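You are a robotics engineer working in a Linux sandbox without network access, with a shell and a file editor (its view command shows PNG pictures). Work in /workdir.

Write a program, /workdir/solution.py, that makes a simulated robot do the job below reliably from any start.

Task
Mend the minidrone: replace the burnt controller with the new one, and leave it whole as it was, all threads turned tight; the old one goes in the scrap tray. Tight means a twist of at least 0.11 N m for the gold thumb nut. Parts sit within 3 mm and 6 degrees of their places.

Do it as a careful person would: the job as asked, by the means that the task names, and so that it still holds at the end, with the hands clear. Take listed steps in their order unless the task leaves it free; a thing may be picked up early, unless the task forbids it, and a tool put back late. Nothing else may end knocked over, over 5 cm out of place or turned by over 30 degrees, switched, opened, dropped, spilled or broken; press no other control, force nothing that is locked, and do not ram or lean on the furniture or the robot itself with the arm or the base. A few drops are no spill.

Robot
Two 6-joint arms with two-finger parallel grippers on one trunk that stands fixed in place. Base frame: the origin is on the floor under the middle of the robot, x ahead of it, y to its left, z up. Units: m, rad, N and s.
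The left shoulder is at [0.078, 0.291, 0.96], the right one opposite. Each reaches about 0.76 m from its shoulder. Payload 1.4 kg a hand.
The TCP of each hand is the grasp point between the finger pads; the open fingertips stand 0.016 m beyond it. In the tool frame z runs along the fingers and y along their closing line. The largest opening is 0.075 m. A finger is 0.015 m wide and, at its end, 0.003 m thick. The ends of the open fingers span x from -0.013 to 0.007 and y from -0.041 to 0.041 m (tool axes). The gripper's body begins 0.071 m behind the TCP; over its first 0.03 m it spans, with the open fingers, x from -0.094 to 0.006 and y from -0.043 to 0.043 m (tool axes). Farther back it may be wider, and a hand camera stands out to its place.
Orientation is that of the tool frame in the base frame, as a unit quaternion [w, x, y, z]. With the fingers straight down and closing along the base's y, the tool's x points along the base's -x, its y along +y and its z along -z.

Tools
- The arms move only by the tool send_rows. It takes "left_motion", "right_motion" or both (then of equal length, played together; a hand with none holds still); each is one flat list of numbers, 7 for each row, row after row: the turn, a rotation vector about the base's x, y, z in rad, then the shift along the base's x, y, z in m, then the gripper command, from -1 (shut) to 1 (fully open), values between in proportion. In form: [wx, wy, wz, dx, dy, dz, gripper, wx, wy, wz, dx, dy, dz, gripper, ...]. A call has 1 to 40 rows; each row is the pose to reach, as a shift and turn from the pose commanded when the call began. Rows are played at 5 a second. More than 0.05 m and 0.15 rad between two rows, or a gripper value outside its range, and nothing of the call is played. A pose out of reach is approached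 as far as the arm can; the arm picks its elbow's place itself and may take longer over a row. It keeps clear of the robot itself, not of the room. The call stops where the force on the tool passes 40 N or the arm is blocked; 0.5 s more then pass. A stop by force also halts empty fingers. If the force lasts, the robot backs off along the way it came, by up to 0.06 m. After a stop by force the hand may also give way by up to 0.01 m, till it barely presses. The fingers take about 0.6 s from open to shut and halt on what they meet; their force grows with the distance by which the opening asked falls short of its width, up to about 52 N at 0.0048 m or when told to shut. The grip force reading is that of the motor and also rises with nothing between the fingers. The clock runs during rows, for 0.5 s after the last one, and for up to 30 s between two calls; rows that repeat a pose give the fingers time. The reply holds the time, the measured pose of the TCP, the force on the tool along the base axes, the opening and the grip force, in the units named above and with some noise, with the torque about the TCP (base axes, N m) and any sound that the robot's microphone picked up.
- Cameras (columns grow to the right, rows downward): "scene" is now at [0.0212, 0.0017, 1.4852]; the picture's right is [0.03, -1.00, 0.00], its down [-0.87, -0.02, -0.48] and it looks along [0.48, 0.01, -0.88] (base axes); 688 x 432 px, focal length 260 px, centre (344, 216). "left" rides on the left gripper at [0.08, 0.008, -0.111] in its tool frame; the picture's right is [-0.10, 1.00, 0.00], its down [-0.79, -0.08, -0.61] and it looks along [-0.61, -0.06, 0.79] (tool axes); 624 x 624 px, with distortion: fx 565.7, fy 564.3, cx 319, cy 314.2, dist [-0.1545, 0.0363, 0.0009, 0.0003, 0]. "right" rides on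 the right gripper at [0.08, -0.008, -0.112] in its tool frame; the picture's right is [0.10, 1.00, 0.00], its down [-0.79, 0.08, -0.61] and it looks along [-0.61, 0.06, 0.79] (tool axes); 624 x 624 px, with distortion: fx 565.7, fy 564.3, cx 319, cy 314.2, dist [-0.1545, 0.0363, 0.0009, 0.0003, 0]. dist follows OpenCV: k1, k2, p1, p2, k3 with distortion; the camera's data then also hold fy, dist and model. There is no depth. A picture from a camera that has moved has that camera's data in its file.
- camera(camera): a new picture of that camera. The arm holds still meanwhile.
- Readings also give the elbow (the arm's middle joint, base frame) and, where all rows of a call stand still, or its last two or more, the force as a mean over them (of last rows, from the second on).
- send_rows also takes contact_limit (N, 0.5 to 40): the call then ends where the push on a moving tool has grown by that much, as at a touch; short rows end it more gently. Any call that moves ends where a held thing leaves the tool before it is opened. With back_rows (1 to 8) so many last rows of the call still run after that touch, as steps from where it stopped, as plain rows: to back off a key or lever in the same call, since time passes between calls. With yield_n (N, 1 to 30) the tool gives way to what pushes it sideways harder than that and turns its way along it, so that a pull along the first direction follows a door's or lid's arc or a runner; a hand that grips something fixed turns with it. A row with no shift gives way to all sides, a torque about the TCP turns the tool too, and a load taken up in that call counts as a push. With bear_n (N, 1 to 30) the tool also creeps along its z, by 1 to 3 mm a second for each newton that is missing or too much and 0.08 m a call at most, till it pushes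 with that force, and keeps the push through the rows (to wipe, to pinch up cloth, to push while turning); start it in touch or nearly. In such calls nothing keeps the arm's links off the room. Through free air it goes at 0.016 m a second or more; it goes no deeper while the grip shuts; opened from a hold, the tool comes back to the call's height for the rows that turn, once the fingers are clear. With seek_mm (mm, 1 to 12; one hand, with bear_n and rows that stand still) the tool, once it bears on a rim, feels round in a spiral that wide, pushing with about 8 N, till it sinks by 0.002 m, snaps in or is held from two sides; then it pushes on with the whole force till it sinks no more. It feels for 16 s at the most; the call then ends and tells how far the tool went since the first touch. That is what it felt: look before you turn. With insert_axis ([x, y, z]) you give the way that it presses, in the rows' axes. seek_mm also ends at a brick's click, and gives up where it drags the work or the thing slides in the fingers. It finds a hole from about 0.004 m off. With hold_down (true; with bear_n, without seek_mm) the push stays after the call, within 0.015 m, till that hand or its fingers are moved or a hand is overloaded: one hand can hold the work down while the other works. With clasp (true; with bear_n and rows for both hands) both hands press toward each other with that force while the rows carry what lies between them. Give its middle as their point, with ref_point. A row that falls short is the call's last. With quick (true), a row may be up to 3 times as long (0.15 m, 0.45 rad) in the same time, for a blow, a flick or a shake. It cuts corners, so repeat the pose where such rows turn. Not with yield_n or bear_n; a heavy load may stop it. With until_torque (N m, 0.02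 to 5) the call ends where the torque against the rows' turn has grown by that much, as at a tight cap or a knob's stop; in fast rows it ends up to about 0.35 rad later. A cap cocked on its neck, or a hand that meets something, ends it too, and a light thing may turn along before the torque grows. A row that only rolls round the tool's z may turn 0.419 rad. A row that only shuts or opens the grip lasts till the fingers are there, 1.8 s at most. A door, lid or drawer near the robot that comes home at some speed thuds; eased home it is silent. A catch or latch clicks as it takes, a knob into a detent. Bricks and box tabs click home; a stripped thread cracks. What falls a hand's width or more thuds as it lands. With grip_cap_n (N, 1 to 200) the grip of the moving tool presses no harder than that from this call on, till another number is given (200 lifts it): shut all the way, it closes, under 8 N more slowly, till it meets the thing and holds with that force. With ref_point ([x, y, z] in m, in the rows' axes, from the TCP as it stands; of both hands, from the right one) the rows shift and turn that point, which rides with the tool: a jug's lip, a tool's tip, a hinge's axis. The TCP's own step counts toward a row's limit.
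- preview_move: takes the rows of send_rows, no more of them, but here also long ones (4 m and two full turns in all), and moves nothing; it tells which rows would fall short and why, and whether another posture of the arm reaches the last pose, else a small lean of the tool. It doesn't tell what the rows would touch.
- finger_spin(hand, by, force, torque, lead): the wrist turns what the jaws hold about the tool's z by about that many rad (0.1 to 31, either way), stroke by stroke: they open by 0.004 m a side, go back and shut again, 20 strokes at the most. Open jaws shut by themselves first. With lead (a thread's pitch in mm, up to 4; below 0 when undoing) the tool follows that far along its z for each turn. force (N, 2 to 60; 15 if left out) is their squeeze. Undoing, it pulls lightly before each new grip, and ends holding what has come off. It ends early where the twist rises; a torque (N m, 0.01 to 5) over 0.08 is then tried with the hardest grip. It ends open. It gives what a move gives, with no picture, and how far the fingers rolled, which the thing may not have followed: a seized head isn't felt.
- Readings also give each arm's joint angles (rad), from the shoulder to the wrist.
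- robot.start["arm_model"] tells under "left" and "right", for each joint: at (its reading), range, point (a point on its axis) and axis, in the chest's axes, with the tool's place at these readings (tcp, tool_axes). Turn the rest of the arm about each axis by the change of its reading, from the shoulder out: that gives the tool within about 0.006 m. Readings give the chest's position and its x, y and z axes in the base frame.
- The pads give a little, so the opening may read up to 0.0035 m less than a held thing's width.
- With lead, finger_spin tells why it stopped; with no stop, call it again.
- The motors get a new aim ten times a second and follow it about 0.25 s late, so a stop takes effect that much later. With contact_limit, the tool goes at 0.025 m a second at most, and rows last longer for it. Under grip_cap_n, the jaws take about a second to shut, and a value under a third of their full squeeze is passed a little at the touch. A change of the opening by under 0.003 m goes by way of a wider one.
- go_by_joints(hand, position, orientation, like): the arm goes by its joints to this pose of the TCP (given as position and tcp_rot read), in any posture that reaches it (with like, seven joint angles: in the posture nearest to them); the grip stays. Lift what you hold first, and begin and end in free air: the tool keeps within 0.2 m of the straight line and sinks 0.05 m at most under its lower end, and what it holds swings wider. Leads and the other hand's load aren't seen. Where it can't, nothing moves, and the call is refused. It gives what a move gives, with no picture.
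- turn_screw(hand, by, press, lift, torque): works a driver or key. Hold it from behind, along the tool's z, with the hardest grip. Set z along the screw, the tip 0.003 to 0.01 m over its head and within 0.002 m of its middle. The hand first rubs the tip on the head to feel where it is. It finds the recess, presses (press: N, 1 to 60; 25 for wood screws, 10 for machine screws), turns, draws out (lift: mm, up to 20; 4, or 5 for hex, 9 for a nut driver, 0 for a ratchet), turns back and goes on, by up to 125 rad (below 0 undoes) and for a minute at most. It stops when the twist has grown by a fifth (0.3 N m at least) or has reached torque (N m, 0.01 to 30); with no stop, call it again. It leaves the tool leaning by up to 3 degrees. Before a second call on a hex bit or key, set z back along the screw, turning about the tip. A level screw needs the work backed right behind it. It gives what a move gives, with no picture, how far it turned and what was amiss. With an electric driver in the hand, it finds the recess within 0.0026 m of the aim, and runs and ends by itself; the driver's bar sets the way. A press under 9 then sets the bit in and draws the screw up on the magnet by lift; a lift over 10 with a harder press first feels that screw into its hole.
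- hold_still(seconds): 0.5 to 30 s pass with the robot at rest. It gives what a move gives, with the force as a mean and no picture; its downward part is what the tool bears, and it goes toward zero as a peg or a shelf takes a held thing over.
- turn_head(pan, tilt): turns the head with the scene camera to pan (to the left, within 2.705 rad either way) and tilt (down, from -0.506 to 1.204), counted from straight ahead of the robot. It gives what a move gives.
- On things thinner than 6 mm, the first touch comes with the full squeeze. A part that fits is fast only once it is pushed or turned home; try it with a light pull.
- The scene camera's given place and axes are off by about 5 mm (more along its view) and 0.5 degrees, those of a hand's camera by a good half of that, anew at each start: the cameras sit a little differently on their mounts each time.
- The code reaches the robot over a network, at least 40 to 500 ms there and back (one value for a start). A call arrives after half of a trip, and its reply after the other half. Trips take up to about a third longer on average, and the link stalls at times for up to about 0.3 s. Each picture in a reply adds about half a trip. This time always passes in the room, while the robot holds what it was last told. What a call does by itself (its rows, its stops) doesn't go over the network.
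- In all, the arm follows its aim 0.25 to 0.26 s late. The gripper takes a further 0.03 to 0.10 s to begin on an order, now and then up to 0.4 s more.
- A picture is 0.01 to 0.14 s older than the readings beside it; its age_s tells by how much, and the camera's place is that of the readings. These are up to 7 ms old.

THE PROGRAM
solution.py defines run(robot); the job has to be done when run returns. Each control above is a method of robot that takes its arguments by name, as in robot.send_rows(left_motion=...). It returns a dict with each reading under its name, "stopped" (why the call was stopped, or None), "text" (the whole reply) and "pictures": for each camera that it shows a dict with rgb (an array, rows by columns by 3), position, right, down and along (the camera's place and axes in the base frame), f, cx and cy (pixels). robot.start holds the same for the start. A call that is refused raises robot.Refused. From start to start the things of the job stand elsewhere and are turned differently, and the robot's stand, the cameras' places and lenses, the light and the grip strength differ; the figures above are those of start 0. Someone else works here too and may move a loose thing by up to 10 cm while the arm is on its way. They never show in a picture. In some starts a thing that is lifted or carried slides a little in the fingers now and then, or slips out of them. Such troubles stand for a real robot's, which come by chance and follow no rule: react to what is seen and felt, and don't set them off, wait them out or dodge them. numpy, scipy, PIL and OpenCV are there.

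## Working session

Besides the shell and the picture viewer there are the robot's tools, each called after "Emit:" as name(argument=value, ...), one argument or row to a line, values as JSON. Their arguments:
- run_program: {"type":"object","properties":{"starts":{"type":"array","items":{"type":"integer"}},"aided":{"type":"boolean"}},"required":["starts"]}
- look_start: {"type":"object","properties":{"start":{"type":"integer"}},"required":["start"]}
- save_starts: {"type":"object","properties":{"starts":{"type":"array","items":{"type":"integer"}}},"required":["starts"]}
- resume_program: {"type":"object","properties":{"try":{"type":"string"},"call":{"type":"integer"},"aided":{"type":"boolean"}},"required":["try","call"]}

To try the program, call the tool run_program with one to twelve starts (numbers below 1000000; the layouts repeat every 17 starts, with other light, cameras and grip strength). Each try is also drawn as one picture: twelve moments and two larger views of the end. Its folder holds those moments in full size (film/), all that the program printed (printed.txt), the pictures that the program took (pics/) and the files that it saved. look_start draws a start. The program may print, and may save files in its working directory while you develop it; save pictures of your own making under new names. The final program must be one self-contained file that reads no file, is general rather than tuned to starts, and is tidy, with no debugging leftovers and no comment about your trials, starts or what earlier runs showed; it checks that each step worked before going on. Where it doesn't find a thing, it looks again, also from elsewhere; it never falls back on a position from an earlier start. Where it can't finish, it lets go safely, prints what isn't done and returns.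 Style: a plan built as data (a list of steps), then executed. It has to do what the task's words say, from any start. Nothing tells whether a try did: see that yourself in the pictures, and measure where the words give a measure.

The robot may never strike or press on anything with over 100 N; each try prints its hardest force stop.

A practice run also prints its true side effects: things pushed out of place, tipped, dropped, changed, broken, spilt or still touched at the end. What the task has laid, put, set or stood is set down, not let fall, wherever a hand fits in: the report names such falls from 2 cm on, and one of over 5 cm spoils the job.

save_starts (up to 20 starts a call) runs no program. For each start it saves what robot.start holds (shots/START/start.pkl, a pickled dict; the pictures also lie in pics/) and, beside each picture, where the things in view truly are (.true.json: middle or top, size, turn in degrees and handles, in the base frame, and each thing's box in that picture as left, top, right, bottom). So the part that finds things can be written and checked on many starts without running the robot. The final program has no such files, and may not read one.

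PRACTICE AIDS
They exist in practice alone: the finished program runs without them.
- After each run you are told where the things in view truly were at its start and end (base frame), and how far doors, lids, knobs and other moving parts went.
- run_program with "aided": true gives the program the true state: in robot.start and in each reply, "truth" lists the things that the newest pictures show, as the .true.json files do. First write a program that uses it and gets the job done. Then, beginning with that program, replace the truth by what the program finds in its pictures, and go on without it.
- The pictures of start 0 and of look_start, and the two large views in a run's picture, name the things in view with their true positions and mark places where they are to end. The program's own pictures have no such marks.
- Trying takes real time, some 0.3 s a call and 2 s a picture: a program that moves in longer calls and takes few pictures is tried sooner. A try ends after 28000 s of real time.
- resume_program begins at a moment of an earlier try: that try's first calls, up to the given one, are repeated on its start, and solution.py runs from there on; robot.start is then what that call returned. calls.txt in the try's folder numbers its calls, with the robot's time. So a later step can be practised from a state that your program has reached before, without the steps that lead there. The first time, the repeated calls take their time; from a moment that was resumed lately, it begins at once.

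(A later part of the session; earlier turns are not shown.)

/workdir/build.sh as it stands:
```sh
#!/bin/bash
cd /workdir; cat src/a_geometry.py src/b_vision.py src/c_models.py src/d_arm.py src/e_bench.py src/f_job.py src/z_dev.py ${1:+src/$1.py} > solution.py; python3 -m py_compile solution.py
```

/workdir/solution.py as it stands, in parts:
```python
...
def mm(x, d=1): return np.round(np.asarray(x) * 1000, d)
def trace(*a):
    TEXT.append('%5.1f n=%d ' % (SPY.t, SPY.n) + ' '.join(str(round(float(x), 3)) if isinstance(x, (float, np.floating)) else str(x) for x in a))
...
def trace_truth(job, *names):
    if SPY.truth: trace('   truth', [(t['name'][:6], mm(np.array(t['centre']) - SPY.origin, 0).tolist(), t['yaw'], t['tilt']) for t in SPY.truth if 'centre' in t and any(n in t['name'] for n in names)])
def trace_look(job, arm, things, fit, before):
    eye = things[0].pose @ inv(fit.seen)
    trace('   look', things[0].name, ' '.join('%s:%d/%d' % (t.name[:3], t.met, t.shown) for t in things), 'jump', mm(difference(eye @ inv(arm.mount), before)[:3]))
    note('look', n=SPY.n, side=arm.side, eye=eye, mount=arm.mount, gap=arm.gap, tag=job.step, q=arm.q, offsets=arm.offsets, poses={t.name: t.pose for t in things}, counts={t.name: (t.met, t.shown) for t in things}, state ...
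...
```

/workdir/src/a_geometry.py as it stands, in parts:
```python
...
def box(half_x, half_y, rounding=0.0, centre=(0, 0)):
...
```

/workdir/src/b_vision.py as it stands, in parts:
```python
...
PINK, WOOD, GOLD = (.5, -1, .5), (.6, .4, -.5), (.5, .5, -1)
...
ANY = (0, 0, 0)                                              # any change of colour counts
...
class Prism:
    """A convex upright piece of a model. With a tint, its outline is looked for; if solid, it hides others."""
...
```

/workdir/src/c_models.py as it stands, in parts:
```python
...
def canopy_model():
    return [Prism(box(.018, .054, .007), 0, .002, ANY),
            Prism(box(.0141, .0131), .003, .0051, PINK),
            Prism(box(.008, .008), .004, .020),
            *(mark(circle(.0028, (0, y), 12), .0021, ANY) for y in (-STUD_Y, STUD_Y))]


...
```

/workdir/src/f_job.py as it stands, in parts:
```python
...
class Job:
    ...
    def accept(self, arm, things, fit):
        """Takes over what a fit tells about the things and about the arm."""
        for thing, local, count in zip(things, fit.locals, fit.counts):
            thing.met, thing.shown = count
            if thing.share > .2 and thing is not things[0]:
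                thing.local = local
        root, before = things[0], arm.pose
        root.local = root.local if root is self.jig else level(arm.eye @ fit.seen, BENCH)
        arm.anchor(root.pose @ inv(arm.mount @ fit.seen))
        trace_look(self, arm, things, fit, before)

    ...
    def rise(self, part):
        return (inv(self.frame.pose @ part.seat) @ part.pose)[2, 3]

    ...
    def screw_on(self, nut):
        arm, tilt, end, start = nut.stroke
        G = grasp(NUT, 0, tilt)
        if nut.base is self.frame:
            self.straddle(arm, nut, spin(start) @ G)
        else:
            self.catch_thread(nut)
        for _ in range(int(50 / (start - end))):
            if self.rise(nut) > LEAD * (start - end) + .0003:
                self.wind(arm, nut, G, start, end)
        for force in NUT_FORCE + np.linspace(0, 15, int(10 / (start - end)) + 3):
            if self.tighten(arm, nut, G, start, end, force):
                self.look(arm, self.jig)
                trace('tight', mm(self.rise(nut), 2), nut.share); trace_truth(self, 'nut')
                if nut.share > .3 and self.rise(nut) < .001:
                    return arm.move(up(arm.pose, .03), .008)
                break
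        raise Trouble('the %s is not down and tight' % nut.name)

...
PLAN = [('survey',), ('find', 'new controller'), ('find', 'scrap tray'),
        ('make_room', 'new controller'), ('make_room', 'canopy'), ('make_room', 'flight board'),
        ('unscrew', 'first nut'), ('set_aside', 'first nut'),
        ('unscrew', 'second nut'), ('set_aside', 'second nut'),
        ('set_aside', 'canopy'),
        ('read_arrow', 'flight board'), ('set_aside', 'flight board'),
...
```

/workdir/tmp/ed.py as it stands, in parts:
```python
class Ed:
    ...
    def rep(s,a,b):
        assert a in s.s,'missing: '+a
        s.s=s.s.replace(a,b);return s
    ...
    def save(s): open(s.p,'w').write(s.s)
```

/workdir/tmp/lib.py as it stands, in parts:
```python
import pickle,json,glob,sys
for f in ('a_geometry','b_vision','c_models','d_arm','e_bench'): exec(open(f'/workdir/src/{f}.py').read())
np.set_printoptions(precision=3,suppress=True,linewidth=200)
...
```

```bash
cd /workdir && python3 - <<'E'
import sys; sys.path.insert(0,'tmp')
from ed import Ed
Ed('c_models').rep("Prism(box(.018, .054, .007), 0, .002, ANY),","Prism(box(.018, .054, .007), 0, .002, ANY, spacing=.004),").rep(".003, .0051, PINK),",".003, .0051, PINK, spacing=.0015),").save()
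e=Ed('f_job')
e.rep("        root, before = things[0], arm.pose\n","        root = things[0]\n        trace_before(arm)\n").rep("trace_look(self, arm, things, fit, before)","trace_look(self, arm, things, fit)")
e.rep("trace('tight', mm(self.rise(nut), 2), nut.share); trace_truth(self, 'nut')","trace('tight', mm(self.rise(nut), 2), nut.share)\n                trace_truth(self, 'nut')").save()
Ed('z_dev').rep("def trace_look(job, arm, things, fit, before):\n","def trace_before(arm): SPY.before = arm.pose\ndef trace_look(job, arm, things, fit):\n    before = SPY.before\n").save()
E
cat > final.sh <<'E'
#!/bin/bash
# builds the clean program
cd /workdir; cat src/head.py src/a_geometry.py src/b_vision.py src/c_models.py src/d_arm.py src/e_bench.py src/f_job.py | grep -v -E '^\s*trace(_[a-z]+)?\(' > solution.py
python3 -m py_compile solution.py && python3 tmp/lint.py solution.py && cp solution.py clean.py
E
chmod +x final.sh
cat > src/head.py <<'E'
"""Mends the minidrone: takes off its nuts, canopy and flight board, swaps the controller and puts it together again.

The arms are soft and their readings are off, so each move near a part is checked with the hand's camera: outline
models of the parts are fitted to its pictures. PLAN, at the end, lists the steps, and Job carries them out.
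"""
E
cat > tmp/lint.py <<'E'
import ast,sys,re,builtins
s=open(sys.argv[1]).read();T=ast.parse(s)
words=re.findall(r'\w+',s)
from collections import Counter;C=Counter(words)
for n in ast.walk(T):
    if isinstance(n,(ast.FunctionDef,ast.ClassDef)) and C[n.name]<2 and n.name!='run' and not n.name.startswith('__'): print('unused def',n.name)
    if isinstance(n,ast.Name) and isinstance(n.ctx,ast.Store) and C[n.id]<2: print('unused name',n.id,n.lineno)
    if isinstance(n,ast.Attribute) and isinstance(n.ctx,ast.Store) and C[n.attr]<2: print('unused attr',n.attr,n.lineno)
    if isinstance(n,ast.FunctionDef):
        st={x.id for x in ast.walk(n) if isinstance(x,ast.Name) and isinstance(x.ctx,ast.Store)}|{a.arg for a in n.args.args}
        ld={x.id for x in ast.walk(n) if isinstance(x,ast.Name) and isinstance(x.ctx,ast.Load)}
        for u in st-ld-{'_','self'}: print('unused local',n.name,u)
defined={x.id for x in ast.walk(T) if isinstance(x,ast.Name) and isinstance(x.ctx,ast.Store)}|{x.name for x in ast.walk(T) if isinstance(x,(ast.FunctionDef,ast.ClassDef,ast.ExceptHandler))}|{a.arg for x in ast.walk(T) if isinstance(x,ast.arguments) for a in x.args+[v for v in (x.vararg,x.kwarg) if v]}|{(a.asname or a.name) for x in ast.walk(T) if isinstance(x,(ast.Import,ast.ImportFrom)) for a in x.names}|set(dir(builtins))
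for x in ast.walk(T):
    if isinstance(x,ast.Name) and x.id not in defined: print('UNDEFINED',x.id,x.lineno)
print(len(s.split('\n')),'lines; longest',max(map(len,s.split('\n'))),'; over 120:',[i+1 for i,l in enumerate(s.split('\n')) if len(l)>120])
E
./final.sh; grep -n -i -E "trace|mm\(" solution.py
```

```text
unused def lean_of
1647 lines; longest 131 ; over 120: [229, 273, 303, 373, 407, 444, 614, 674, 703, 797, 840, 1002, 1006, 1032, 1056, 1083, 1121, 1166, 1168, 1182, 1404]
```

```bash
cd /workdir && ./build.sh
```

```text
(no output)
```

Emit:
run_program(
  starts=[40,41,42,43,44,45,46,47,48,49,50,55],
  aided=true,
)

```text
start 40: the program ran to its end; ended at 1259 s after 598 calls; force stops 0; side effects: none; picture: runs/036_start40/film.png
truly, at the start (base frame, m): new controller middle [0.542, -0.291, 0.784], turned -11.0 degrees; purple flight board middle [0.484, -0.09, 0.82], turned -90.0 degrees; canopy plate middle [0.484, -0.09, 0.842], turned -90.0 degrees; gold thumb nut middle [0.484, -0.048, 0.844], turned -90.0 degrees; gold thumb nut middle [0.484, -0.132, 0.844], turned -90.0 degrees; burnt controller middle [0.484, -0.086, 0.811], turned -90.0 degrees; scrap tray top [0.471, 0.082, 0.784], turned 90.0 degrees; scrap tray middle [0.471, 0.082, 0.794], turned -90.0 degrees; minidrone frame middle [0.484, -0.09, 0.815], turned -90.0 degrees
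truly, at the end (base frame, m): new controller middle [0.484, -0.086, 0.811], turned -90.0 degrees; purple flight board middle [0.484, -0.09, 0.82], turned -90.0 degrees; canopy plate middle [0.484, -0.09, 0.842], turned -91.0 degrees; gold thumb nut middle [0.484, -0.048, 0.844], turned -47.0 degrees; gold thumb nut middle [0.484, -0.132, 0.844], turned -14.0 degrees; burnt controller middle [0.474, 0.086, 0.788], turned 180.0 degrees; scrap tray top [0.471, 0.082, 0.784], turned 90.0 degrees; minidrone frame middle [0.484, -0.09, 0.815], turned -90.0 degrees; scrap tray middle [0.471, 0.082, 0.794], turned -90.0 degrees; orange right-turning propeller middle [0.661, -0.392, 0.783], turned -134.0 degrees
truly, parts that move: arm switch turns from -16 (shut) to 16 (open) degrees: -16 at the start, -16 to -16 on the way, -16 at the end; beeper switch turns from -16 (shut) to 16 (open) degrees: -16 at the start, -16 to -16 on the way, -16 at the end; transmitter model wheel turns from 0 (shut) to 360 (open) degrees: -0 at the start, -0 to -0 on the way, -0 at the end
1259.1 n=598 MENDED []

start 41: the program ran to its end; ended at 1249 s after 582 calls; force stops 0; side effects: none; picture: runs/036_start41/film.png
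truly, at the start (base frame, m): new controller middle [0.391, -0.143, 0.784], turned 51.0 degrees; purple flight board middle [0.384, 0.01, 0.82], turned -90.0 degrees; canopy plate middle [0.384, 0.01, 0.842], turned -90.0 degrees; gold thumb nut middle [0.384, 0.052, 0.844], turned -90.0 degrees; gold thumb nut middle [0.384, -0.032, 0.844], turned -90.0 degrees; burnt controller middle [0.384, 0.014, 0.811], turned -90.0 degrees; scrap tray top [0.371, 0.182, 0.784], turned 90.0 degrees; scrap tray middle [0.371, 0.182, 0.794], turned -90.0 degrees; minidrone frame middle [0.384, 0.01, 0.815], turned -90.0 degrees; orange left-turning propeller middle [0.576, -0.15, 0.783], turned -171.0 degrees; orange right-turning propeller middle [0.561, -0.292, 0.783], turned -134.0 degrees
truly, at the end (base frame, m): new controller middle [0.384, 0.014, 0.811], turned -91.0 degrees; purple flight board middle [0.384, 0.01, 0.82], turned -91.0 degrees; canopy plate middle [0.384, 0.01, 0.842], turned -91.0 degrees; gold thumb nut middle [0.384, 0.052, 0.844], turned -161.0 degrees; gold thumb nut middle [0.384, -0.032, 0.844], turned -50.0 degrees; burnt controller middle [0.367, 0.18, 0.788], turned 1.0 degrees; scrap tray top [0.371, 0.182, 0.784], turned 90.0 degrees; scrap tray middle [0.371, 0.182, 0.794], turned -90.0 degrees; capacitor middle [0.571, -0.401, 0.79], turned -170.0 degrees; orange right-turning propeller middle [0.561, -0.292, 0.783], turned -134.0 degrees; spare battery connector middle [0.613, -0.403, 0.784], turned 131.0 degrees; battery lead middle [0.626, -0.461, 0.79]; battery lead middle [0.633, -0.461, 0.79]; purple battery plug middle [0.639, -0.401, 0.784], turned 96.0 degrees; purple flight battery middle [0.62, -0.545, 0.795], turned -92.0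 degrees; purple standoff middle [0.655, -0.404, 0.783], turned 90.0 degrees
truly, parts that move: transmitter model wheel turns from 0 (shut) to 360 (open) degrees: -0 at the start, -0 to -0 on the way, -0 at the end; beeper switch turns from -16 (shut) to 16 (open) degrees: -16 at the start, -16 to -16 on the way, -16 at the end
Trouble: the arm stopped: stopped in row 9 (left hand): the held thing left the tool; the commanded pose is now the measured one.
Trouble: the new controller is not where it was.
1248.4 n=582 MENDED []

start 42: the program ran to its end; ended at 1047 s after 523 calls; force stops 0; side effects: none; picture: runs/036_start42/film.png
truly, at the start (base frame, m): new controller middle [0.363, -0.08, 0.784], turned 68.0 degrees; purple flight board middle [0.434, 0.11, 0.82], turned -90.0 degrees; canopy plate middle [0.434, 0.11, 0.842], turned -90.0 degrees; gold thumb nut middle [0.434, 0.152, 0.844], turned -90.0 degrees; gold thumb nut middle [0.434, 0.068, 0.844], turned -90.0 degrees; burnt controller middle [0.434, 0.114, 0.811], turned -90.0 degrees; scrap tray top [0.421, 0.282, 0.784], turned 90.0 degrees; scrap tray middle [0.421, 0.282, 0.794], turned -90.0 degrees; minidrone frame middle [0.434, 0.11, 0.815], turned -90.0 degrees; orange left-turning propeller middle [0.626, -0.05, 0.783], turned -171.0 degrees; orange right-turning propeller middle [0.611, -0.192, 0.783], turned -134.0 degrees
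truly, at the end (base frame, m): new controller middle [0.434, 0.114, 0.811], turned -90.0 degrees; purple flight board middle [0.435, 0.11, 0.82], turned -90.0 degrees; canopy plate middle [0.434, 0.11, 0.842], turned -91.0 degrees; gold thumb nut middle [0.434, 0.152, 0.844], turned -153.0 degrees; gold thumb nut middle [0.434, 0.068, 0.844], turned -140.0 degrees; burnt controller middle [0.416, 0.282, 0.788], turned 0.0 degrees; scrap tray top [0.421, 0.282, 0.784], turned 90.0 degrees; scrap tray middle [0.421, 0.282, 0.794], turned -90.0 degrees; minidrone frame middle [0.434, 0.11, 0.815], turned -90.0 degrees; capacitor middle [0.621, -0.301, 0.79], turned -170.0 degrees; purple flight battery middle [0.67, -0.445, 0.795], turned -92.0 degrees; battery lead middle [0.676, -0.361, 0.79]; spare battery connector middle [0.663, -0.303, 0.784], turned 131.0 degrees; orange right-turning propeller middle [0.611, -0.192, 0.783], turned -134.0 degrees; battery lead middle [0.684, -0.361, 0.79]
1047.2 n=523 MENDED []

start 43: the program ran to its end; ended at 1139 s after 611 calls; force stops 0; side effects: none; picture: runs/036_start43/film.png
truly, at the start (base frame, m): new controller middle [0.518, -0.189, 0.784], turned -94.0 degrees; purple flight board middle [0.434, -0.04, 0.82], turned -90.0 degrees; canopy plate middle [0.434, -0.04, 0.842], turned -90.0 degrees; gold thumb nut middle [0.434, 0.002, 0.844], turned -90.0 degrees; gold thumb nut middle [0.434, -0.082, 0.844], turned -90.0 degrees; burnt controller middle [0.434, -0.036, 0.811], turned -90.0 degrees; scrap tray top [0.421, 0.132, 0.784], turned 90.0 degrees; scrap tray middle [0.421, 0.132, 0.794], turned -90.0 degrees; minidrone frame middle [0.434, -0.04, 0.815], turned -90.0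 degrees; capacitor middle [0.621, -0.451, 0.79], turned -170.0 degrees
truly, at the end (base frame, m): new controller middle [0.434, -0.037, 0.811], turned -89.0 degrees; purple flight board middle [0.434, -0.041, 0.82], turned -89.0 degrees; canopy plate middle [0.434, -0.041, 0.842], turned -90.0 degrees; gold thumb nut middle [0.434, 0.002, 0.844], turned -23.0 degrees; gold thumb nut middle [0.434, -0.082, 0.844], turned -102.0 degrees; burnt controller middle [0.418, 0.134, 0.788], turned 0.0 degrees; scrap tray top [0.421, 0.132, 0.784], turned 90.0 degrees; scrap tray middle [0.421, 0.132, 0.794], turned -90.0 degrees; capacitor middle [0.621, -0.451, 0.79], turned -170.0 degrees; orange right-turning propeller middle [0.611, -0.342, 0.783], turned -134.0 degrees; minidrone frame middle [0.434, -0.04, 0.815], turned -90.0 degrees; spare battery connector middle [0.663, -0.453, 0.784], turned 131.0 degrees
truly, parts that move: beeper switch turns from -16 (shut) to 16 (open) degrees: -16 at the start, -16 to -16 on the way, -16 at the end; roll stick turns from 0 (shut) to 22 (open) degrees: -0 at the start, -0 to -0 on the way, -0 at the end; transmitter model wheel turns from 0 (shut) to 360 (open) degrees: -0 at the start, -0 to -0 on the way, -0 at the end
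Trouble: the arm stopped: stopped in row 13 (left hand): the held thing left the tool; the commanded pose is now the measured one.
1139.1 n=611 MENDED []

start 44: the program ran to its end; ended at 1209 s after 532 calls; force stops 0; side effects: none; picture: runs/036_start44/film.png
truly, at the start (base frame, m): new controller middle [0.451, -0.248, 0.784], turned 17.0 degrees; purple flight board middle [0.434, -0.04, 0.82], turned -90.0 degrees; canopy plate middle [0.434, -0.04, 0.842], turned -90.0 degrees; gold thumb nut middle [0.434, 0.002, 0.844], turned -90.0 degrees; gold thumb nut middle [0.434, -0.082, 0.844], turned -90.0 degrees; burnt controller middle [0.434, -0.036, 0.811], turned -90.0 degrees; scrap tray top [0.421, 0.132, 0.784], turned 90.0 degrees; minidrone frame middle [0.434, -0.04, 0.815], turned -90.0 degrees; scrap tray middle [0.421, 0.132, 0.794], turned -90.0 degrees; orange left-turning propeller middle [0.626, -0.2, 0.783], turned -171.0 degrees; orange right-turning propeller middle [0.611, -0.342, 0.783], turned -134.0 degrees
truly, at the end (base frame, m): new controller middle [0.434, -0.035, 0.811], turned -90.0 degrees; purple flight board middle [0.434, -0.04, 0.82], turned -90.0 degrees; canopy plate middle [0.433, -0.04, 0.842], turned -90.0 degrees; gold thumb nut middle [0.434, 0.002, 0.844], turned -88.0 degrees; gold thumb nut middle [0.434, -0.082, 0.844], turned -49.0 degrees; burnt controller middle [0.421, 0.131, 0.788], turned 0.0 degrees; scrap tray top [0.421, 0.132, 0.784], turned 90.0 degrees; scrap tray middle [0.421, 0.132, 0.794], turned -90.0 degrees; orange right-turning propeller middle [0.611, -0.342, 0.783], turned -134.0 degrees; minidrone frame middle [0.434, -0.04, 0.815], turned -90.0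 degrees; spare battery connector middle [0.663, -0.453, 0.784], turned 131.0 degrees
truly, parts that move: beeper switch turns from -16 (shut) to 16 (open) degrees: -16 at the start, -16 to -16 on the way, -16 at the end; transmitter model wheel turns from 0 (shut) to 360 (open) degrees: -0 at the start, -0 to -0 on the way, -0 at the end
1209.2 n=532 MENDED []

start 45: the program ran to its end; ended at 1185 s after 591 calls; force stops 0; side effects: none; picture: runs/036_start45/film.png
truly, at the start (base frame, m): new controller middle [0.364, -0.166, 0.784], turned -28.0 degrees; purple flight board middle [0.434, 0.01, 0.82], turned -90.0 degrees; canopy plate middle [0.434, 0.01, 0.842], turned -90.0 degrees; gold thumb nut middle [0.434, 0.052, 0.844], turned -90.0 degrees; gold thumb nut middle [0.434, -0.032, 0.844], turned -90.0 degrees; burnt controller middle [0.434, 0.014, 0.811], turned -90.0 degrees; minidrone frame middle [0.434, 0.01, 0.815], turned -90.0 degrees; scrap tray middle [0.421, 0.182, 0.794], turned -90.0 degrees; orange left-turning propeller middle [0.626, -0.15, 0.783], turned -171.0 degrees; orange right-turning propeller middle [0.611, -0.292, 0.783], turned -134.0 degrees
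truly, at the end (base frame, m): new controller middle [0.434, 0.014, 0.811], turned -89.0 degrees; purple flight board middle [0.434, 0.01, 0.82], turned -89.0 degrees; canopy plate middle [0.434, 0.01, 0.842], turned -90.0 degrees; gold thumb nut middle [0.434, 0.052, 0.844], turned 110.0 degrees; gold thumb nut middle [0.434, -0.032, 0.844], turned -84.0 degrees; burnt controller middle [0.421, 0.184, 0.788], turned 0.0 degrees; scrap tray top [0.421, 0.182, 0.784], turned 90.0 degrees; scrap tray middle [0.421, 0.182, 0.794], turned -90.0 degrees; capacitor middle [0.621, -0.401, 0.79], turned -170.0 degrees; orange right-turning propeller middle [0.611, -0.292, 0.783], turned -134.0 degrees; spare battery connector middle [0.663, -0.403, 0.784], turned 131.0 degrees; battery lead middle [0.676, -0.461, 0.79]; battery lead middle [0.684, -0.461, 0.79]; purple battery plug middle [0.689, -0.401, 0.784], turned 96.0 degrees; purple flight battery middle [0.67, -0.545, 0.795], turned -92.0 degrees
truly, parts that move: beeper switch turns from -16 (shut) to 16 (open) degrees: -16 at the start, -16 to -16 on the way, -16 at the end; transmitter model wheel turns from 0 (shut) to 360 (open) degrees: -0 at the start, -0 to -0 on the way, -0 at the end
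Trouble: the arm stopped: stopped in row 9 (left hand): the held thing left the tool; the commanded pose is now the measured one.
Trouble: the arm stopped: stopped in row 16 (right hand): the held thing left the tool; the commanded pose is now the measured one.
Trouble: the flight board is not where it was.
1184.8 n=591 MENDED []

start 46: the program ran to its end; ended at 1174 s after 537 calls; force stops 0; side effects: none; picture: runs/036_start46/film.png
truly, at the start (base frame, m): new controller middle [0.404, -0.184, 0.784], turned -82.0 degrees; purple flight board middle [0.384, 0.06, 0.82], turned -90.0 degrees; canopy plate middle [0.384, 0.06, 0.842], turned -90.0 degrees; gold thumb nut middle [0.384, 0.102, 0.844], turned -90.0 degrees; gold thumb nut middle [0.384, 0.018, 0.844], turned -90.0 degrees; burnt controller middle [0.384, 0.064, 0.811], turned -90.0 degrees; scrap tray top [0.371, 0.232, 0.784], turned 90.0 degrees; minidrone frame middle [0.384, 0.06, 0.815], turned -90.0 degrees; scrap tray middle [0.371, 0.232, 0.794], turned -90.0 degrees; orange left-turning propeller middle [0.576, -0.1, 0.783], turned -171.0 degrees; orange right-turning propeller middle [0.561, -0.242, 0.783], turned -134.0 degrees
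truly, at the end (base frame, m): new controller middle [0.383, 0.064, 0.811], turned -91.0 degrees; purple flight board middle [0.383, 0.06, 0.82], turned -91.0 degrees; canopy plate middle [0.383, 0.06, 0.842], turned -90.0 degrees; gold thumb nut middle [0.384, 0.102, 0.844], turned -93.0 degrees; gold thumb nut middle [0.383, 0.018, 0.844], turned -103.0 degrees; burnt controller middle [0.367, 0.241, 0.788], turned 1.0 degrees; scrap tray top [0.371, 0.232, 0.784], turned 90.0 degrees; scrap tray middle [0.371, 0.232, 0.794], turned -90.0 degrees; capacitor middle [0.571, -0.351, 0.79], turned -170.0 degrees; minidrone frame middle [0.384, 0.06, 0.815], turned -90.0 degrees; spare battery connector middle [0.613, -0.353, 0.784], turned 131.0 degrees; orange right-turning propeller middle [0.561, -0.242, 0.783], turned -134.0 degrees; battery lead middle [0.626, -0.411, 0.79]; purple flight battery middle [0.62, -0.495, 0.795], turned -92.0 degrees; battery lead middle [0.633, -0.411, 0.79]
truly, parts that move: beeper switch turns from -16 (shut) to 16 (open) degrees: -16 at the start, -16 to -16 on the way, -16 at the end
Trouble: the first nut is not where it was.
1174.2 n=537 MENDED []

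start 47: the program ran to its end; ended at 1105 s after 552 calls; force stops 0; side effects: none; picture: runs/036_start47/film.png
truly, at the start (base frame, m): new controller middle [0.306, -0.237, 0.784], turned 4.0 degrees; purple flight board middle [0.384, -0.09, 0.82], turned -90.0 degrees; canopy plate middle [0.384, -0.09, 0.842], turned -90.0 degrees; gold thumb nut middle [0.384, -0.048, 0.844], turned -90.0 degrees; gold thumb nut middle [0.384, -0.132, 0.844], turned -90.0 degrees; burnt controller middle [0.384, -0.086, 0.811], turned -90.0 degrees; scrap tray top [0.371, 0.082, 0.784], turned 90.0 degrees; minidrone frame middle [0.384, -0.09, 0.815], turned -90.0 degrees; scrap tray middle [0.371, 0.082, 0.794], turned -90.0 degrees; orange left-turning propeller middle [0.576, -0.25, 0.783], turned -171.0 degrees; orange right-turning propeller middle [0.561, -0.392, 0.783], turned -134.0 degrees
truly, at the end (base frame, m): new controller middle [0.384, -0.086, 0.811], turned -91.0 degrees; purple flight board middle [0.384, -0.09, 0.82], turned -91.0 degrees; canopy plate middle [0.384, -0.09, 0.842], turned -90.0 degrees; gold thumb nut middle [0.384, -0.048, 0.844], turned 111.0 degrees; gold thumb nut middle [0.384, -0.132, 0.844], turned -50.0 degrees; burnt controller middle [0.377, 0.088, 0.788], turned -180.0 degrees; scrap tray top [0.371, 0.082, 0.784], turned 90.0 degrees; orange right-turning propeller middle [0.561, -0.392, 0.783], turned -134.0 degrees; minidrone frame middle [0.384, -0.09, 0.815], turned -90.0 degrees; scrap tray middle [0.371, 0.082, 0.794], turned -90.0 degrees; orange left-turning propeller middle [0.576, -0.25, 0.783], turned -171.0 degrees; purple battery plug middle [0.639, -0.501, 0.784], turned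 96.0 degrees; battery lead middle [0.626, -0.561, 0.79]; battery lead middle [0.634, -0.561, 0.79]; purple standoff middle [0.655, -0.504, 0.783], turned 90.0 degrees; green left-turning propeller middle [0.665, -0.341, 0.783], turned 152.0 degrees
truly, parts that move: beeper switch turns from -16 (shut) to 16 (open) degrees: -16 at the start, -16 to -16 on the way, -16 at the end; arm switch turns from -16 (shut) to 16 (open) degrees: -16 at the start, -16 to -16 on the way, -16 at the end
Trouble: the arm stopped: stopped in row 6 (right hand): the held thing left the tool; the commanded pose is now the measured one.
1105.3 n=552 MENDED []

start 48: the program ran to its end; ended at 504 s after 204 calls; force stops 0; side effects: mend fc is still touched; picture: runs/036_start48/film.png
truly, at the start (base frame, m): new controller middle [0.505, -0.108, 0.784], turned 49.0 degrees; purple flight board middle [0.484, 0.06, 0.82], turned -90.0 degrees; canopy plate middle [0.484, 0.06, 0.842], turned -90.0 degrees; gold thumb nut middle [0.484, 0.102, 0.844], turned -90.0 degrees; gold thumb nut middle [0.484, 0.018, 0.844], turned -90.0 degrees; burnt controller middle [0.484, 0.064, 0.811], turned -90.0 degrees; scrap tray top [0.471, 0.232, 0.784], turned 90.0 degrees; minidrone frame middle [0.484, 0.06, 0.815], turned -90.0 degrees; scrap tray middle [0.471, 0.232, 0.794], turned -90.0 degrees
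truly, at the end (base frame, m): new controller middle [0.505, -0.108, 0.784], turned 49.0 degrees; purple flight board middle [0.571, 0.202, 0.893], turned 0.0 degrees; canopy plate middle [0.383, -0.098, 0.79], turned -90.0 degrees; gold thumb nut middle [0.379, 0.085, 0.789], turned 21.0 degrees; gold thumb nut middle [0.38, 0.003, 0.789], turned -115.0 degrees; burnt controller middle [0.483, 0.064, 0.811], turned -90.0 degrees; scrap tray top [0.471, 0.232, 0.784], turned 90.0 degrees; scrap tray middle [0.471, 0.232, 0.794], turned -90.0 degrees; minidrone frame middle [0.483, 0.06, 0.815], turned -90.0 degrees; red screwdriver middle [0.801, 0.113, 0.792], turned 175.0 degrees; steel tweezers middle [0.872, 0.179, 0.782], turned 96.0 degrees; white parts tray middle [0.826, 0.024, 0.797], turned 92.0 degrees; orange left-turning propeller middle [0.676, -0.1, 0.783], turned -171.0 degrees; 200 mm cable tie middle [0.958, 0.118, 0.796], turned 7.0 degrees; grey shrink tube middle [0.936, 0.123, 0.784], turned 12.0 degrees; 250 mm cable tie middle [0.957, 0.106, 0.783], turned 6.0 degrees
Trouble: the flight board does not come to lie on the bench.
Trouble: there is no room for the flight board.
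Trouble: there is no room for the flight board.
Trouble: there is no room for the flight board.
Trouble: there is no room for the flight board.
Trouble: there is no room for the flight board.
Trouble: there is no room for the flight board.

start 49: the program ran to its end; ended at 999 s after 474 calls; force stops 0; side effects: none; picture: runs/036_start49/film.png
truly, at the start (base frame, m): new controller middle [0.486, -0.058, 0.784], turned -153.0 degrees; purple flight board middle [0.434, 0.11, 0.82], turned -90.0 degrees; canopy plate middle [0.434, 0.11, 0.842], turned -90.0 degrees; gold thumb nut middle [0.434, 0.152, 0.844], turned -90.0 degrees; gold thumb nut middle [0.434, 0.068, 0.844], turned -90.0 degrees; burnt controller middle [0.434, 0.114, 0.811], turned -90.0 degrees; scrap tray top [0.421, 0.282, 0.784], turned 90.0 degrees; capacitor middle [0.621, -0.301, 0.79], turned -170.0 degrees; minidrone frame middle [0.434, 0.11, 0.815], turned -90.0 degrees; orange right-turning propeller middle [0.611, -0.192, 0.783], turned -134.0 degrees; spare battery connector middle [0.663, -0.303, 0.784], turned 131.0 degrees; scrap tray middle [0.421, 0.282, 0.794], turned -90.0 degrees; battery lead middle [0.676, -0.361, 0.79]; battery lead middle [0.683, -0.361, 0.79]; purple battery plug middle [0.689, -0.301, 0.784], turned 96.0 degrees; purple flight battery middle [0.67, -0.445, 0.795], turned -92.0 degrees
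truly, at the end (base frame, m): new controller middle [0.434, 0.114, 0.811], turned -91.0 degrees; purple flight board middle [0.434, 0.11, 0.82], turned -91.0 degrees; canopy plate middle [0.434, 0.11, 0.842], turned -91.0 degrees; gold thumb nut middle [0.434, 0.152, 0.844], turned 52.0 degrees; gold thumb nut middle [0.434, 0.068, 0.844], turned -144.0 degrees; burnt controller middle [0.418, 0.284, 0.788], turned 0.0 degrees; scrap tray top [0.421, 0.282, 0.784], turned 90.0 degrees; scrap tray middle [0.421, 0.282, 0.794], turned -90.0 degrees; minidrone frame middle [0.434, 0.11, 0.815], turned -91.0 degrees; capacitor middle [0.621, -0.301, 0.79], turned -170.0 degrees; purple flight battery middle [0.67, -0.445, 0.795], turned -92.0 degrees; battery lead middle [0.676, -0.361, 0.79]; spare battery connector middle [0.663, -0.303, 0.784], turned 131.0 degrees
truly, parts that move: transmitter model wheel turns from 0 (shut) to 360 (open) degrees: -0 at the start, -0 to -0 on the way, -0 at the end
998.9 n=474 MENDED []

start 50: the program ran to its end; ended at 1153 s after 567 calls; force stops 0; side effects: none; picture: runs/036_start50/film.png
truly, at the start (base frame, m): new controller middle [0.407, -0.141, 0.784], turned -49.0 degrees; purple flight board middle [0.484, 0.06, 0.82], turned -90.0 degrees; canopy plate middle [0.484, 0.06, 0.842], turned -90.0 degrees; gold thumb nut middle [0.484, 0.102, 0.844], turned -90.0 degrees; gold thumb nut middle [0.484, 0.018, 0.844], turned -90.0 degrees; burnt controller middle [0.484, 0.064, 0.811], turned -90.0 degrees; scrap tray top [0.471, 0.232, 0.784], turned 90.0 degrees; minidrone frame middle [0.484, 0.06, 0.815], turned -90.0 degrees; scrap tray middle [0.471, 0.232, 0.794], turned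 -90.0 degrees
truly, at the end (base frame, m): new controller middle [0.484, 0.064, 0.811], turned -90.0 degrees; purple flight board middle [0.484, 0.06, 0.82], turned -90.0 degrees; canopy plate middle [0.484, 0.06, 0.842], turned -90.0 degrees; gold thumb nut middle [0.484, 0.102, 0.844], turned -17.0 degrees; gold thumb nut middle [0.484, 0.018, 0.844], turned -47.0 degrees; burnt controller middle [0.466, 0.234, 0.788], turned 0.0 degrees; scrap tray top [0.471, 0.232, 0.784], turned 90.0 degrees; scrap tray middle [0.471, 0.232, 0.794], turned -90.0 degrees; minidrone frame middle [0.484, 0.06, 0.815], turned -91.0 degrees; capacitor middle [0.671, -0.351, 0.79], turned -170.0 degrees
truly, parts that move: arm switch turns from -16 (shut) to 16 (open) degrees: -16 at the start, -16 to -16 on the way, -16 at the end; beeper switch turns from -16 (shut) to 16 (open) degrees: -16 at the start, -16 to -16 on the way, -16 at the end; transmitter model wheel turns from 0 (shut) to 360 (open) degrees: -0 at the start, -0 to -0 on the way, -0 at the end
1152.9 n=567 MENDED []

start 55: the program ran to its end; ended at 1145 s after 575 calls; force stops 0; side effects: none; picture: runs/036_start55/film.png
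truly, at the start (base frame, m): new controller middle [0.502, -0.144, 0.784], turned -99.0 degrees; purple flight board middle [0.534, 0.11, 0.82], turned -90.0 degrees; canopy plate middle [0.534, 0.11, 0.842], turned -90.0 degrees; gold thumb nut middle [0.534, 0.152, 0.844], turned -90.0 degrees; gold thumb nut middle [0.534, 0.068, 0.844], turned -90.0 degrees; burnt controller middle [0.534, 0.114, 0.811], turned -90.0 degrees; scrap tray top [0.521, 0.282, 0.784], turned 90.0 degrees; scrap tray middle [0.521, 0.282, 0.794], turned -90.0 degrees; minidrone frame middle [0.534, 0.11, 0.815], turned -90.0 degrees
truly, at the end (base frame, m): new controller middle [0.534, 0.114, 0.811], turned -91.0 degrees; purple flight board middle [0.534, 0.11, 0.82], turned -91.0 degrees; canopy plate middle [0.534, 0.11, 0.842], turned -91.0 degrees; gold thumb nut middle [0.534, 0.152, 0.844], turned -154.0 degrees; gold thumb nut middle [0.534, 0.068, 0.844], turned -152.0 degrees; burnt controller middle [0.527, 0.283, 0.788], turned -1.0 degrees; scrap tray top [0.522, 0.282, 0.784], turned 90.0 degrees; scrap tray middle [0.522, 0.282, 0.794], turned -90.0 degrees; minidrone frame middle [0.534, 0.11, 0.815], turned -91.0 degrees
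truly, parts that move: transmitter model wheel turns from 0 (shut) to 360 (open) degrees: -0 at the start, -0 to -0 on the way, -0 at the end; beeper switch turns from -16 (shut) to 16 (open) degrees: -16 at the start, -16 to -16 on the way, -16 at the end
1144.6 n=575 MENDED []
```

```bash
cd /workdir && ls runs | tail -15 && wc -l src/*.py && cat runs/036_start48/trace.txt | cut -c1-220 | tail -120
```

```text
033_start38
034_start34
035_start34
036_start40
036_start41
036_start42
036_start43
036_start44
036_start45
036_start46
036_start47
036_start48
036_start49
036_start50
036_start55
    91 src/a_geometry.py
   225 src/b_vision.py
    60 src/base0.py
   124 src/c_models.py
   279 src/d_arm.py
   171 src/e_bench.py
   779 src/f_job.py
     5 src/head.py
   112 src/vis0.py
    19 src/x1.py
    26 src/x10.py
    17 src/x11.py
    30 src/x2.py
    63 src/x3.py
    15 src/x4.py
    15 src/x4b.py
    63 src/x5.py
    67 src/x6.py
    19 src/x7.py
    15 src/x7b.py
    20 src/x8.py
     7 src/x9.py
    43 src/x_common.py
    93 src/z_dev.py
  2358 total
151.3 n=56 put back [0.1 0.7 0.1]
155.4 n=59    look jig jig:60/62 fra:68/99 bur:4/10 fli:10/18 can:94/101 fir:58/70 sec:10/10 jump [-0.9 -1.   1.1]
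156.8 n=60 gap 0.018
160.4 n=63    look jig jig:40/56 fra:112/169 bur:16/28 fli:43/62 can:81/113 fir:39/48 sec:68/70 jump [ 0.2  0.8 -1.2]
165.0 n=68    look jig jig:44/61 fra:108/166 bur:15/28 fli:46/59 can:73/117 fir:36/48 sec:67/70 jump [-1.2 -1.6  0.5]
165.0 n=68 pulled 12.0 lift 6.6 gain 6.8
167.2 n=70    look jig jig:51/64 fra:109/164 bur:15/27 fli:51/56 can:79/125 fir:38/48 sec:68/70 jump [-1.4 -1.9  0.5]
167.2 n=70 ===== set_aside first nut
167.2 n=70 set down first nut [-104.  -56.] -1.56 room 12.0
171.4 n=72    look jig jig:44/67 fra:87/132 bur:21/27 fli:46/64 can:68/81 fir:39/48 sec:69/70 jump [2.2 1.2 1.2]
175.1 n=74 press 14.1 14.0
176.4 n=75 press 9.1 8.6
177.6 n=76 press 4.1 3.5
178.8 n=77 press -0.9 0.5
179.9 n=78 press -5.9 0.2
184.0 n=82    look first nut fir:60/70 jump [ 0.  -0.  -1.1]
184.0 n=82 ===== unscrew second nut
184.0 n=82 stroke left [ 0.26 -2.04  1.16]
190.7 n=84    look jig jig:106/118 fra:115/195 bur:8/22 fli:33/41 can:104/129 sec:61/70 jump [-0.2 -3.9  0.4]
194.4 n=86    look jig jig:102/121 fra:154/216 bur:10/22 fli:37/44 can:71/94 sec:53/70 jump [ 0.3  2.4 -0.2]
194.4 n=86 servo [ 0.6  1.4  1.8 -1.1  5.  -1.4]
198.6 n=89 lowered -0.4
198.6 n=90    look jig jig:84/100 fra:162/218 bur:13/22 fli:35/43 can:48/61 sec:55/70 jump [ 0.5  1.  -0. ]
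198.6 n=90 straddle [-2.  -1.6 -0.4 -0.9  5.5 -1.1]
204.1 n=93    look jig jig:93/111 fra:150/214 bur:12/22 fli:30/43 can:73/96 sec:53/70 jump [-0.4 -0.6  0.1]
204.1 n=93 servo [-2.1 -0.8  0.3 -1.7  2.5 -3.1]
208.0 n=95    look jig jig:105/123 fra:145/215 bur:11/22 fli:33/43 can:72/95 sec:53/70 jump [ 0.3  0.7 -0.2]
208.0 n=95 servo [-0.1 -1.3  0.7 -4.2 -0.4  1. ]
212.0 n=98 lowered 2.5
216.8 n=102 lowered 1.3
216.8 n=103    look jig jig:86/104 fra:159/220 bur:11/22 fli:34/43 can:47/59 sec:51/70 jump [-1.  -2.   0.2]
216.8 n=103 straddle [-0.3 -0.4  1.6  3.1  1.8 -2.4]
224.0 n=105    look jig jig:94/112 fra:153/213 bur:13/22 fli:24/27 can:34/43 sec:61/70 jump [ 0.5 -0.4  0.3]
224.0 n=105 wind 0.32 [ 1.8  0.1 -1.6]
231.7 n=107    look jig jig:84/104 fra:158/216 bur:11/22 fli:36/45 can:43/51 sec:53/70 jump [ 0.6 -0.1 -0.1]
231.7 n=107 wind 0.71 [ 0.4 -0.1 -1.8]
238.9 n=109    look jig jig:86/104 fra:160/219 bur:12/22 fli:31/44 can:43/52 sec:57/70 jump [-0.2 -0.1 -0. ]
238.9 n=109 wind 1.12 [ 0.1  0.  -1.1]
246.1 n=111    look jig jig:87/106 fra:162/220 bur:13/22 fli:35/44 can:45/58 sec:61/70 jump [-0.1  0.1  0.3]
246.1 n=111 wind 1.61 [-0.2  0.8 -0.9]
253.7 n=113    look jig jig:89/109 fra:158/219 bur:13/22 fli:34/43 can:43/59 sec:52/70 jump [ 0.1 -0.   0.3]
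253.7 n=113 wind 1.9 [ 0.   0.4 -1. ]
261.0 n=115    look jig jig:88/107 fra:160/220 bur:13/22 fli:35/45 can:43/59 sec:57/70 jump [ 0.1 -0.1 -0.2]
261.0 n=115 wind 2.3 [ 0.5 -0.5 -1.1]
268.5 n=117    look jig jig:87/108 fra:162/221 bur:10/22 fli:34/45 can:43/62 sec:61/70 jump [-0.   0.1  0. ]
268.5 n=117 wind 2.76 [-0.3  0.1  0.3]
275.7 n=119    look jig jig:89/110 fra:157/221 bur:12/22 fli:32/45 can:47/61 sec:59/70 jump [-0.   0.  -0.1]
275.7 n=119 wind 3.12 [-0.2  0.5  0.1]
283.0 n=121    look jig jig:91/110 fra:158/221 bur:13/22 fli:31/45 can:47/63 sec:57/70 jump [-0.1 -0.1 -0.3]
283.0 n=121 wind 3.55 [ 0.4  0.2 -0.7]
290.4 n=123    look jig jig:92/112 fra:161/220 bur:13/22 fli:37/45 can:48/63 sec:59/70 jump [ 0.1  0.1 -0. ]
290.4 n=123 wind 3.95 [ 0.7 -0.2 -0.4]
297.6 n=125    look jig jig:90/110 fra:159/221 bur:13/22 fli:34/45 can:44/64 sec:58/70 jump [-0.  -0.1  0. ]
297.6 n=125 wind 4.36 [ 0.3 -0.9 -1.3]
304.8 n=127    look jig jig:92/112 fra:158/220 bur:13/22 fli:36/45 can:43/63 sec:56/70 jump [ 0.  0. -0.]
304.8 n=127 wind 4.8 [-0.2 -0.  -0.4]
306.3 n=128 gap 0.018
310.3 n=131    look jig jig:56/68 fra:84/119 bur:9/13 fli:26/26 can:64/93 sec:41/44 jump [ 0.3  1.2 -0.5]
311.8 n=133    look jig jig:60/72 fra:89/120 bur:9/13 fli:25/25 can:68/95 sec:41/44 jump [-0.2 -1.1 -0.6]
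311.8 n=133 pulled 9.8 lift 2.9 gain 2.2
314.1 n=135    look jig jig:61/70 fra:86/118 bur:9/10 fli:19/20 can:79/105 sec:38/44 jump [-0.2 -1.8 -0.5]
314.1 n=135 ===== set_aside second nut
314.1 n=135 set down second nut [-104.   24.] -1.56 room 12.0
319.2 n=137    look jig jig:84/116 fra:50/91 bur:15/21 fli:29/36 can:21/28 sec:26/44 jump [0.1 0.5 1.2]
322.7 n=139 press 16.0 16.9
323.9 n=140 press 11.0 12.3
325.1 n=141 press 6.0 6.2
326.3 n=142 press 1.0 1.0
327.5 n=143 press -4.0 0.7
328.7 n=144 press -9.0 0.5
332.7 n=148    look second nut sec:60/70 jump [ 0. -0. -1.]
332.7 n=148 ===== set_aside canopy
332.7 n=148 route canopy left [ -96. -160.    0.] 0.01 -1.56
338.0 n=150    look jig jig:100/100 fra:76/114 bur:16/21 fli:29/29 can:115/133 jump [-1.6 -2.6 -0.2]
341.7 n=152    look jig jig:88/88 fra:115/160 bur:15/18 fli:16/16 can:127/137 jump [ 0.8  1.7 -0.3]
341.7 n=152 servo [ 0.1  1.6 -1.   2.  10.5 -1. ]
345.5 n=155 lowered 0.6
345.5 n=156    look jig jig:90/90 fra:117/160 bur:16/18 fli:14/14 can:109/121 jump [0.1 0.4 0. ]
345.5 n=156 straddle [-2.2 -0.1  0.7  3.8 13.9 -7. ]
347.0 n=157 gap 0.015
349.2 n=159    look jig jig:100/100 fra:132/182 bur:7/18 fli:22/22 can:107/115 jump [ 0.4 -0.4 -0.3]
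349.2 n=159 set down canopy [ -96. -160.] 0.01 room 20.0
356.9 n=163 press 17.1 16.7
358.2 n=164 press 12.1 5.8
359.4 n=165 press 7.1 3.4
360.6 n=166 press 2.1 1.3
361.7 n=167 press -2.9 0.1
366.0 n=171    look canopy can:140/148 jump [-0.4 -0.2 -0.5]
366.0 n=171 ===== read_arrow flight board
370.5 n=173    look jig jig:110/116 fra:225/328 bur:19/41 fli:154/165 jump [ 1.  -0.3  0.8]
370.5 n=173 way round [ 80.   0. -80.   1.]
370.5 n=173 ===== set_aside flight board
370.5 n=173 route flight board left [ 96. 152.   0.] 1.58 -1.56
375.6 n=175    look jig jig:104/104 fra:161/233 bur:19/31 fli:148/165 jump [-0.  -0.1 -0.3]
379.3 n=177    look jig jig:97/97 fra:152/214 bur:20/31 fli:142/163 jump [0.2 0.7 0.8]
379.3 n=177 servo [-0.8  0.7  1.8 -5.7  0.8  2. ]
383.0 n=180 lowered 3.0
387.9 n=184 lowered 1.4
387.9 n=185    look jig jig:86/86 fra:140/208 bur:18/28 fli:143/163 jump [-0.8 -1.5 -0.1]
387.9 n=185 straddle [-1.8  0.7  1.3  4.8  2.9  0.2]
389.4 n=186 gap 0.039
392.0 n=188    look jig jig:95/96 fra:158/209 bur:57/66 fli:148/170 jump [-0.1  0.7 -1. ]
392.0 n=188 set down flight board [ 96. 152.] 1.58 room 12.0
401.0 n=192 press 23.0 31.2
402.2 n=193 press 18.0 27.8
404.6 n=196 refit flight board 0.875 0.876 [ 0.  -0.   0.  -1.2 -2.2  0. ]
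404.6 n=196 TROUBLE the flight board does not come to lie on the bench set_down:1339 < set_aside:1504 < take_step:1620
404.6 n=196    truth [('purple', [97.0, 152.0, 52.0], 0.0, 0)]
408.1 n=198 TROUBLE there is no room for the flight board put_aside:1308 < fetch:1288 < set_aside:1504 < take_step:1620
408.1 n=198    truth [('purple', [100.0, 149.0, 86.0], 0.0, 3)]
440.4 n=200 TROUBLE there is no room for the flight board put_aside:1308 < fetch:1288 < set_aside:1504 < take_step:1620
440.4 n=200    truth [('purple', [93.0, 146.0, 101.0], 0.0, 3)]
472.2 n=202 TROUBLE there is no room for the flight board put_aside:1308 < fetch:1288 < set_aside:1504 < take_step:1620
472.2 n=202    truth [('purple', [84.0, 145.0, 96.0], 0.0, 2)]
504.3 n=204 TROUBLE there is no room for the flight board put_aside:1308 < fetch:1288 < set_aside:1504 < take_step:1620
504.3 n=204    truth [('purple', [87.0, 142.0, 113.0], 0.0, 3)]
504.3 n=204 TROUBLE there is no room for the flight board put_aside:1308 < fetch:1288 < set_aside:1504 < take_step:1620
504.3 n=204    truth [('purple', [87.0, 142.0, 113.0], 0.0, 3)]
504.3 n=204 TROUBLE there is no room for the flight board put_aside:1308 < fetch:1288 < set_aside:1504 < take_step:1620
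504.3 n=204    truth [('purple', [87.0, 142.0, 113.0], 0.0, 3)]
```

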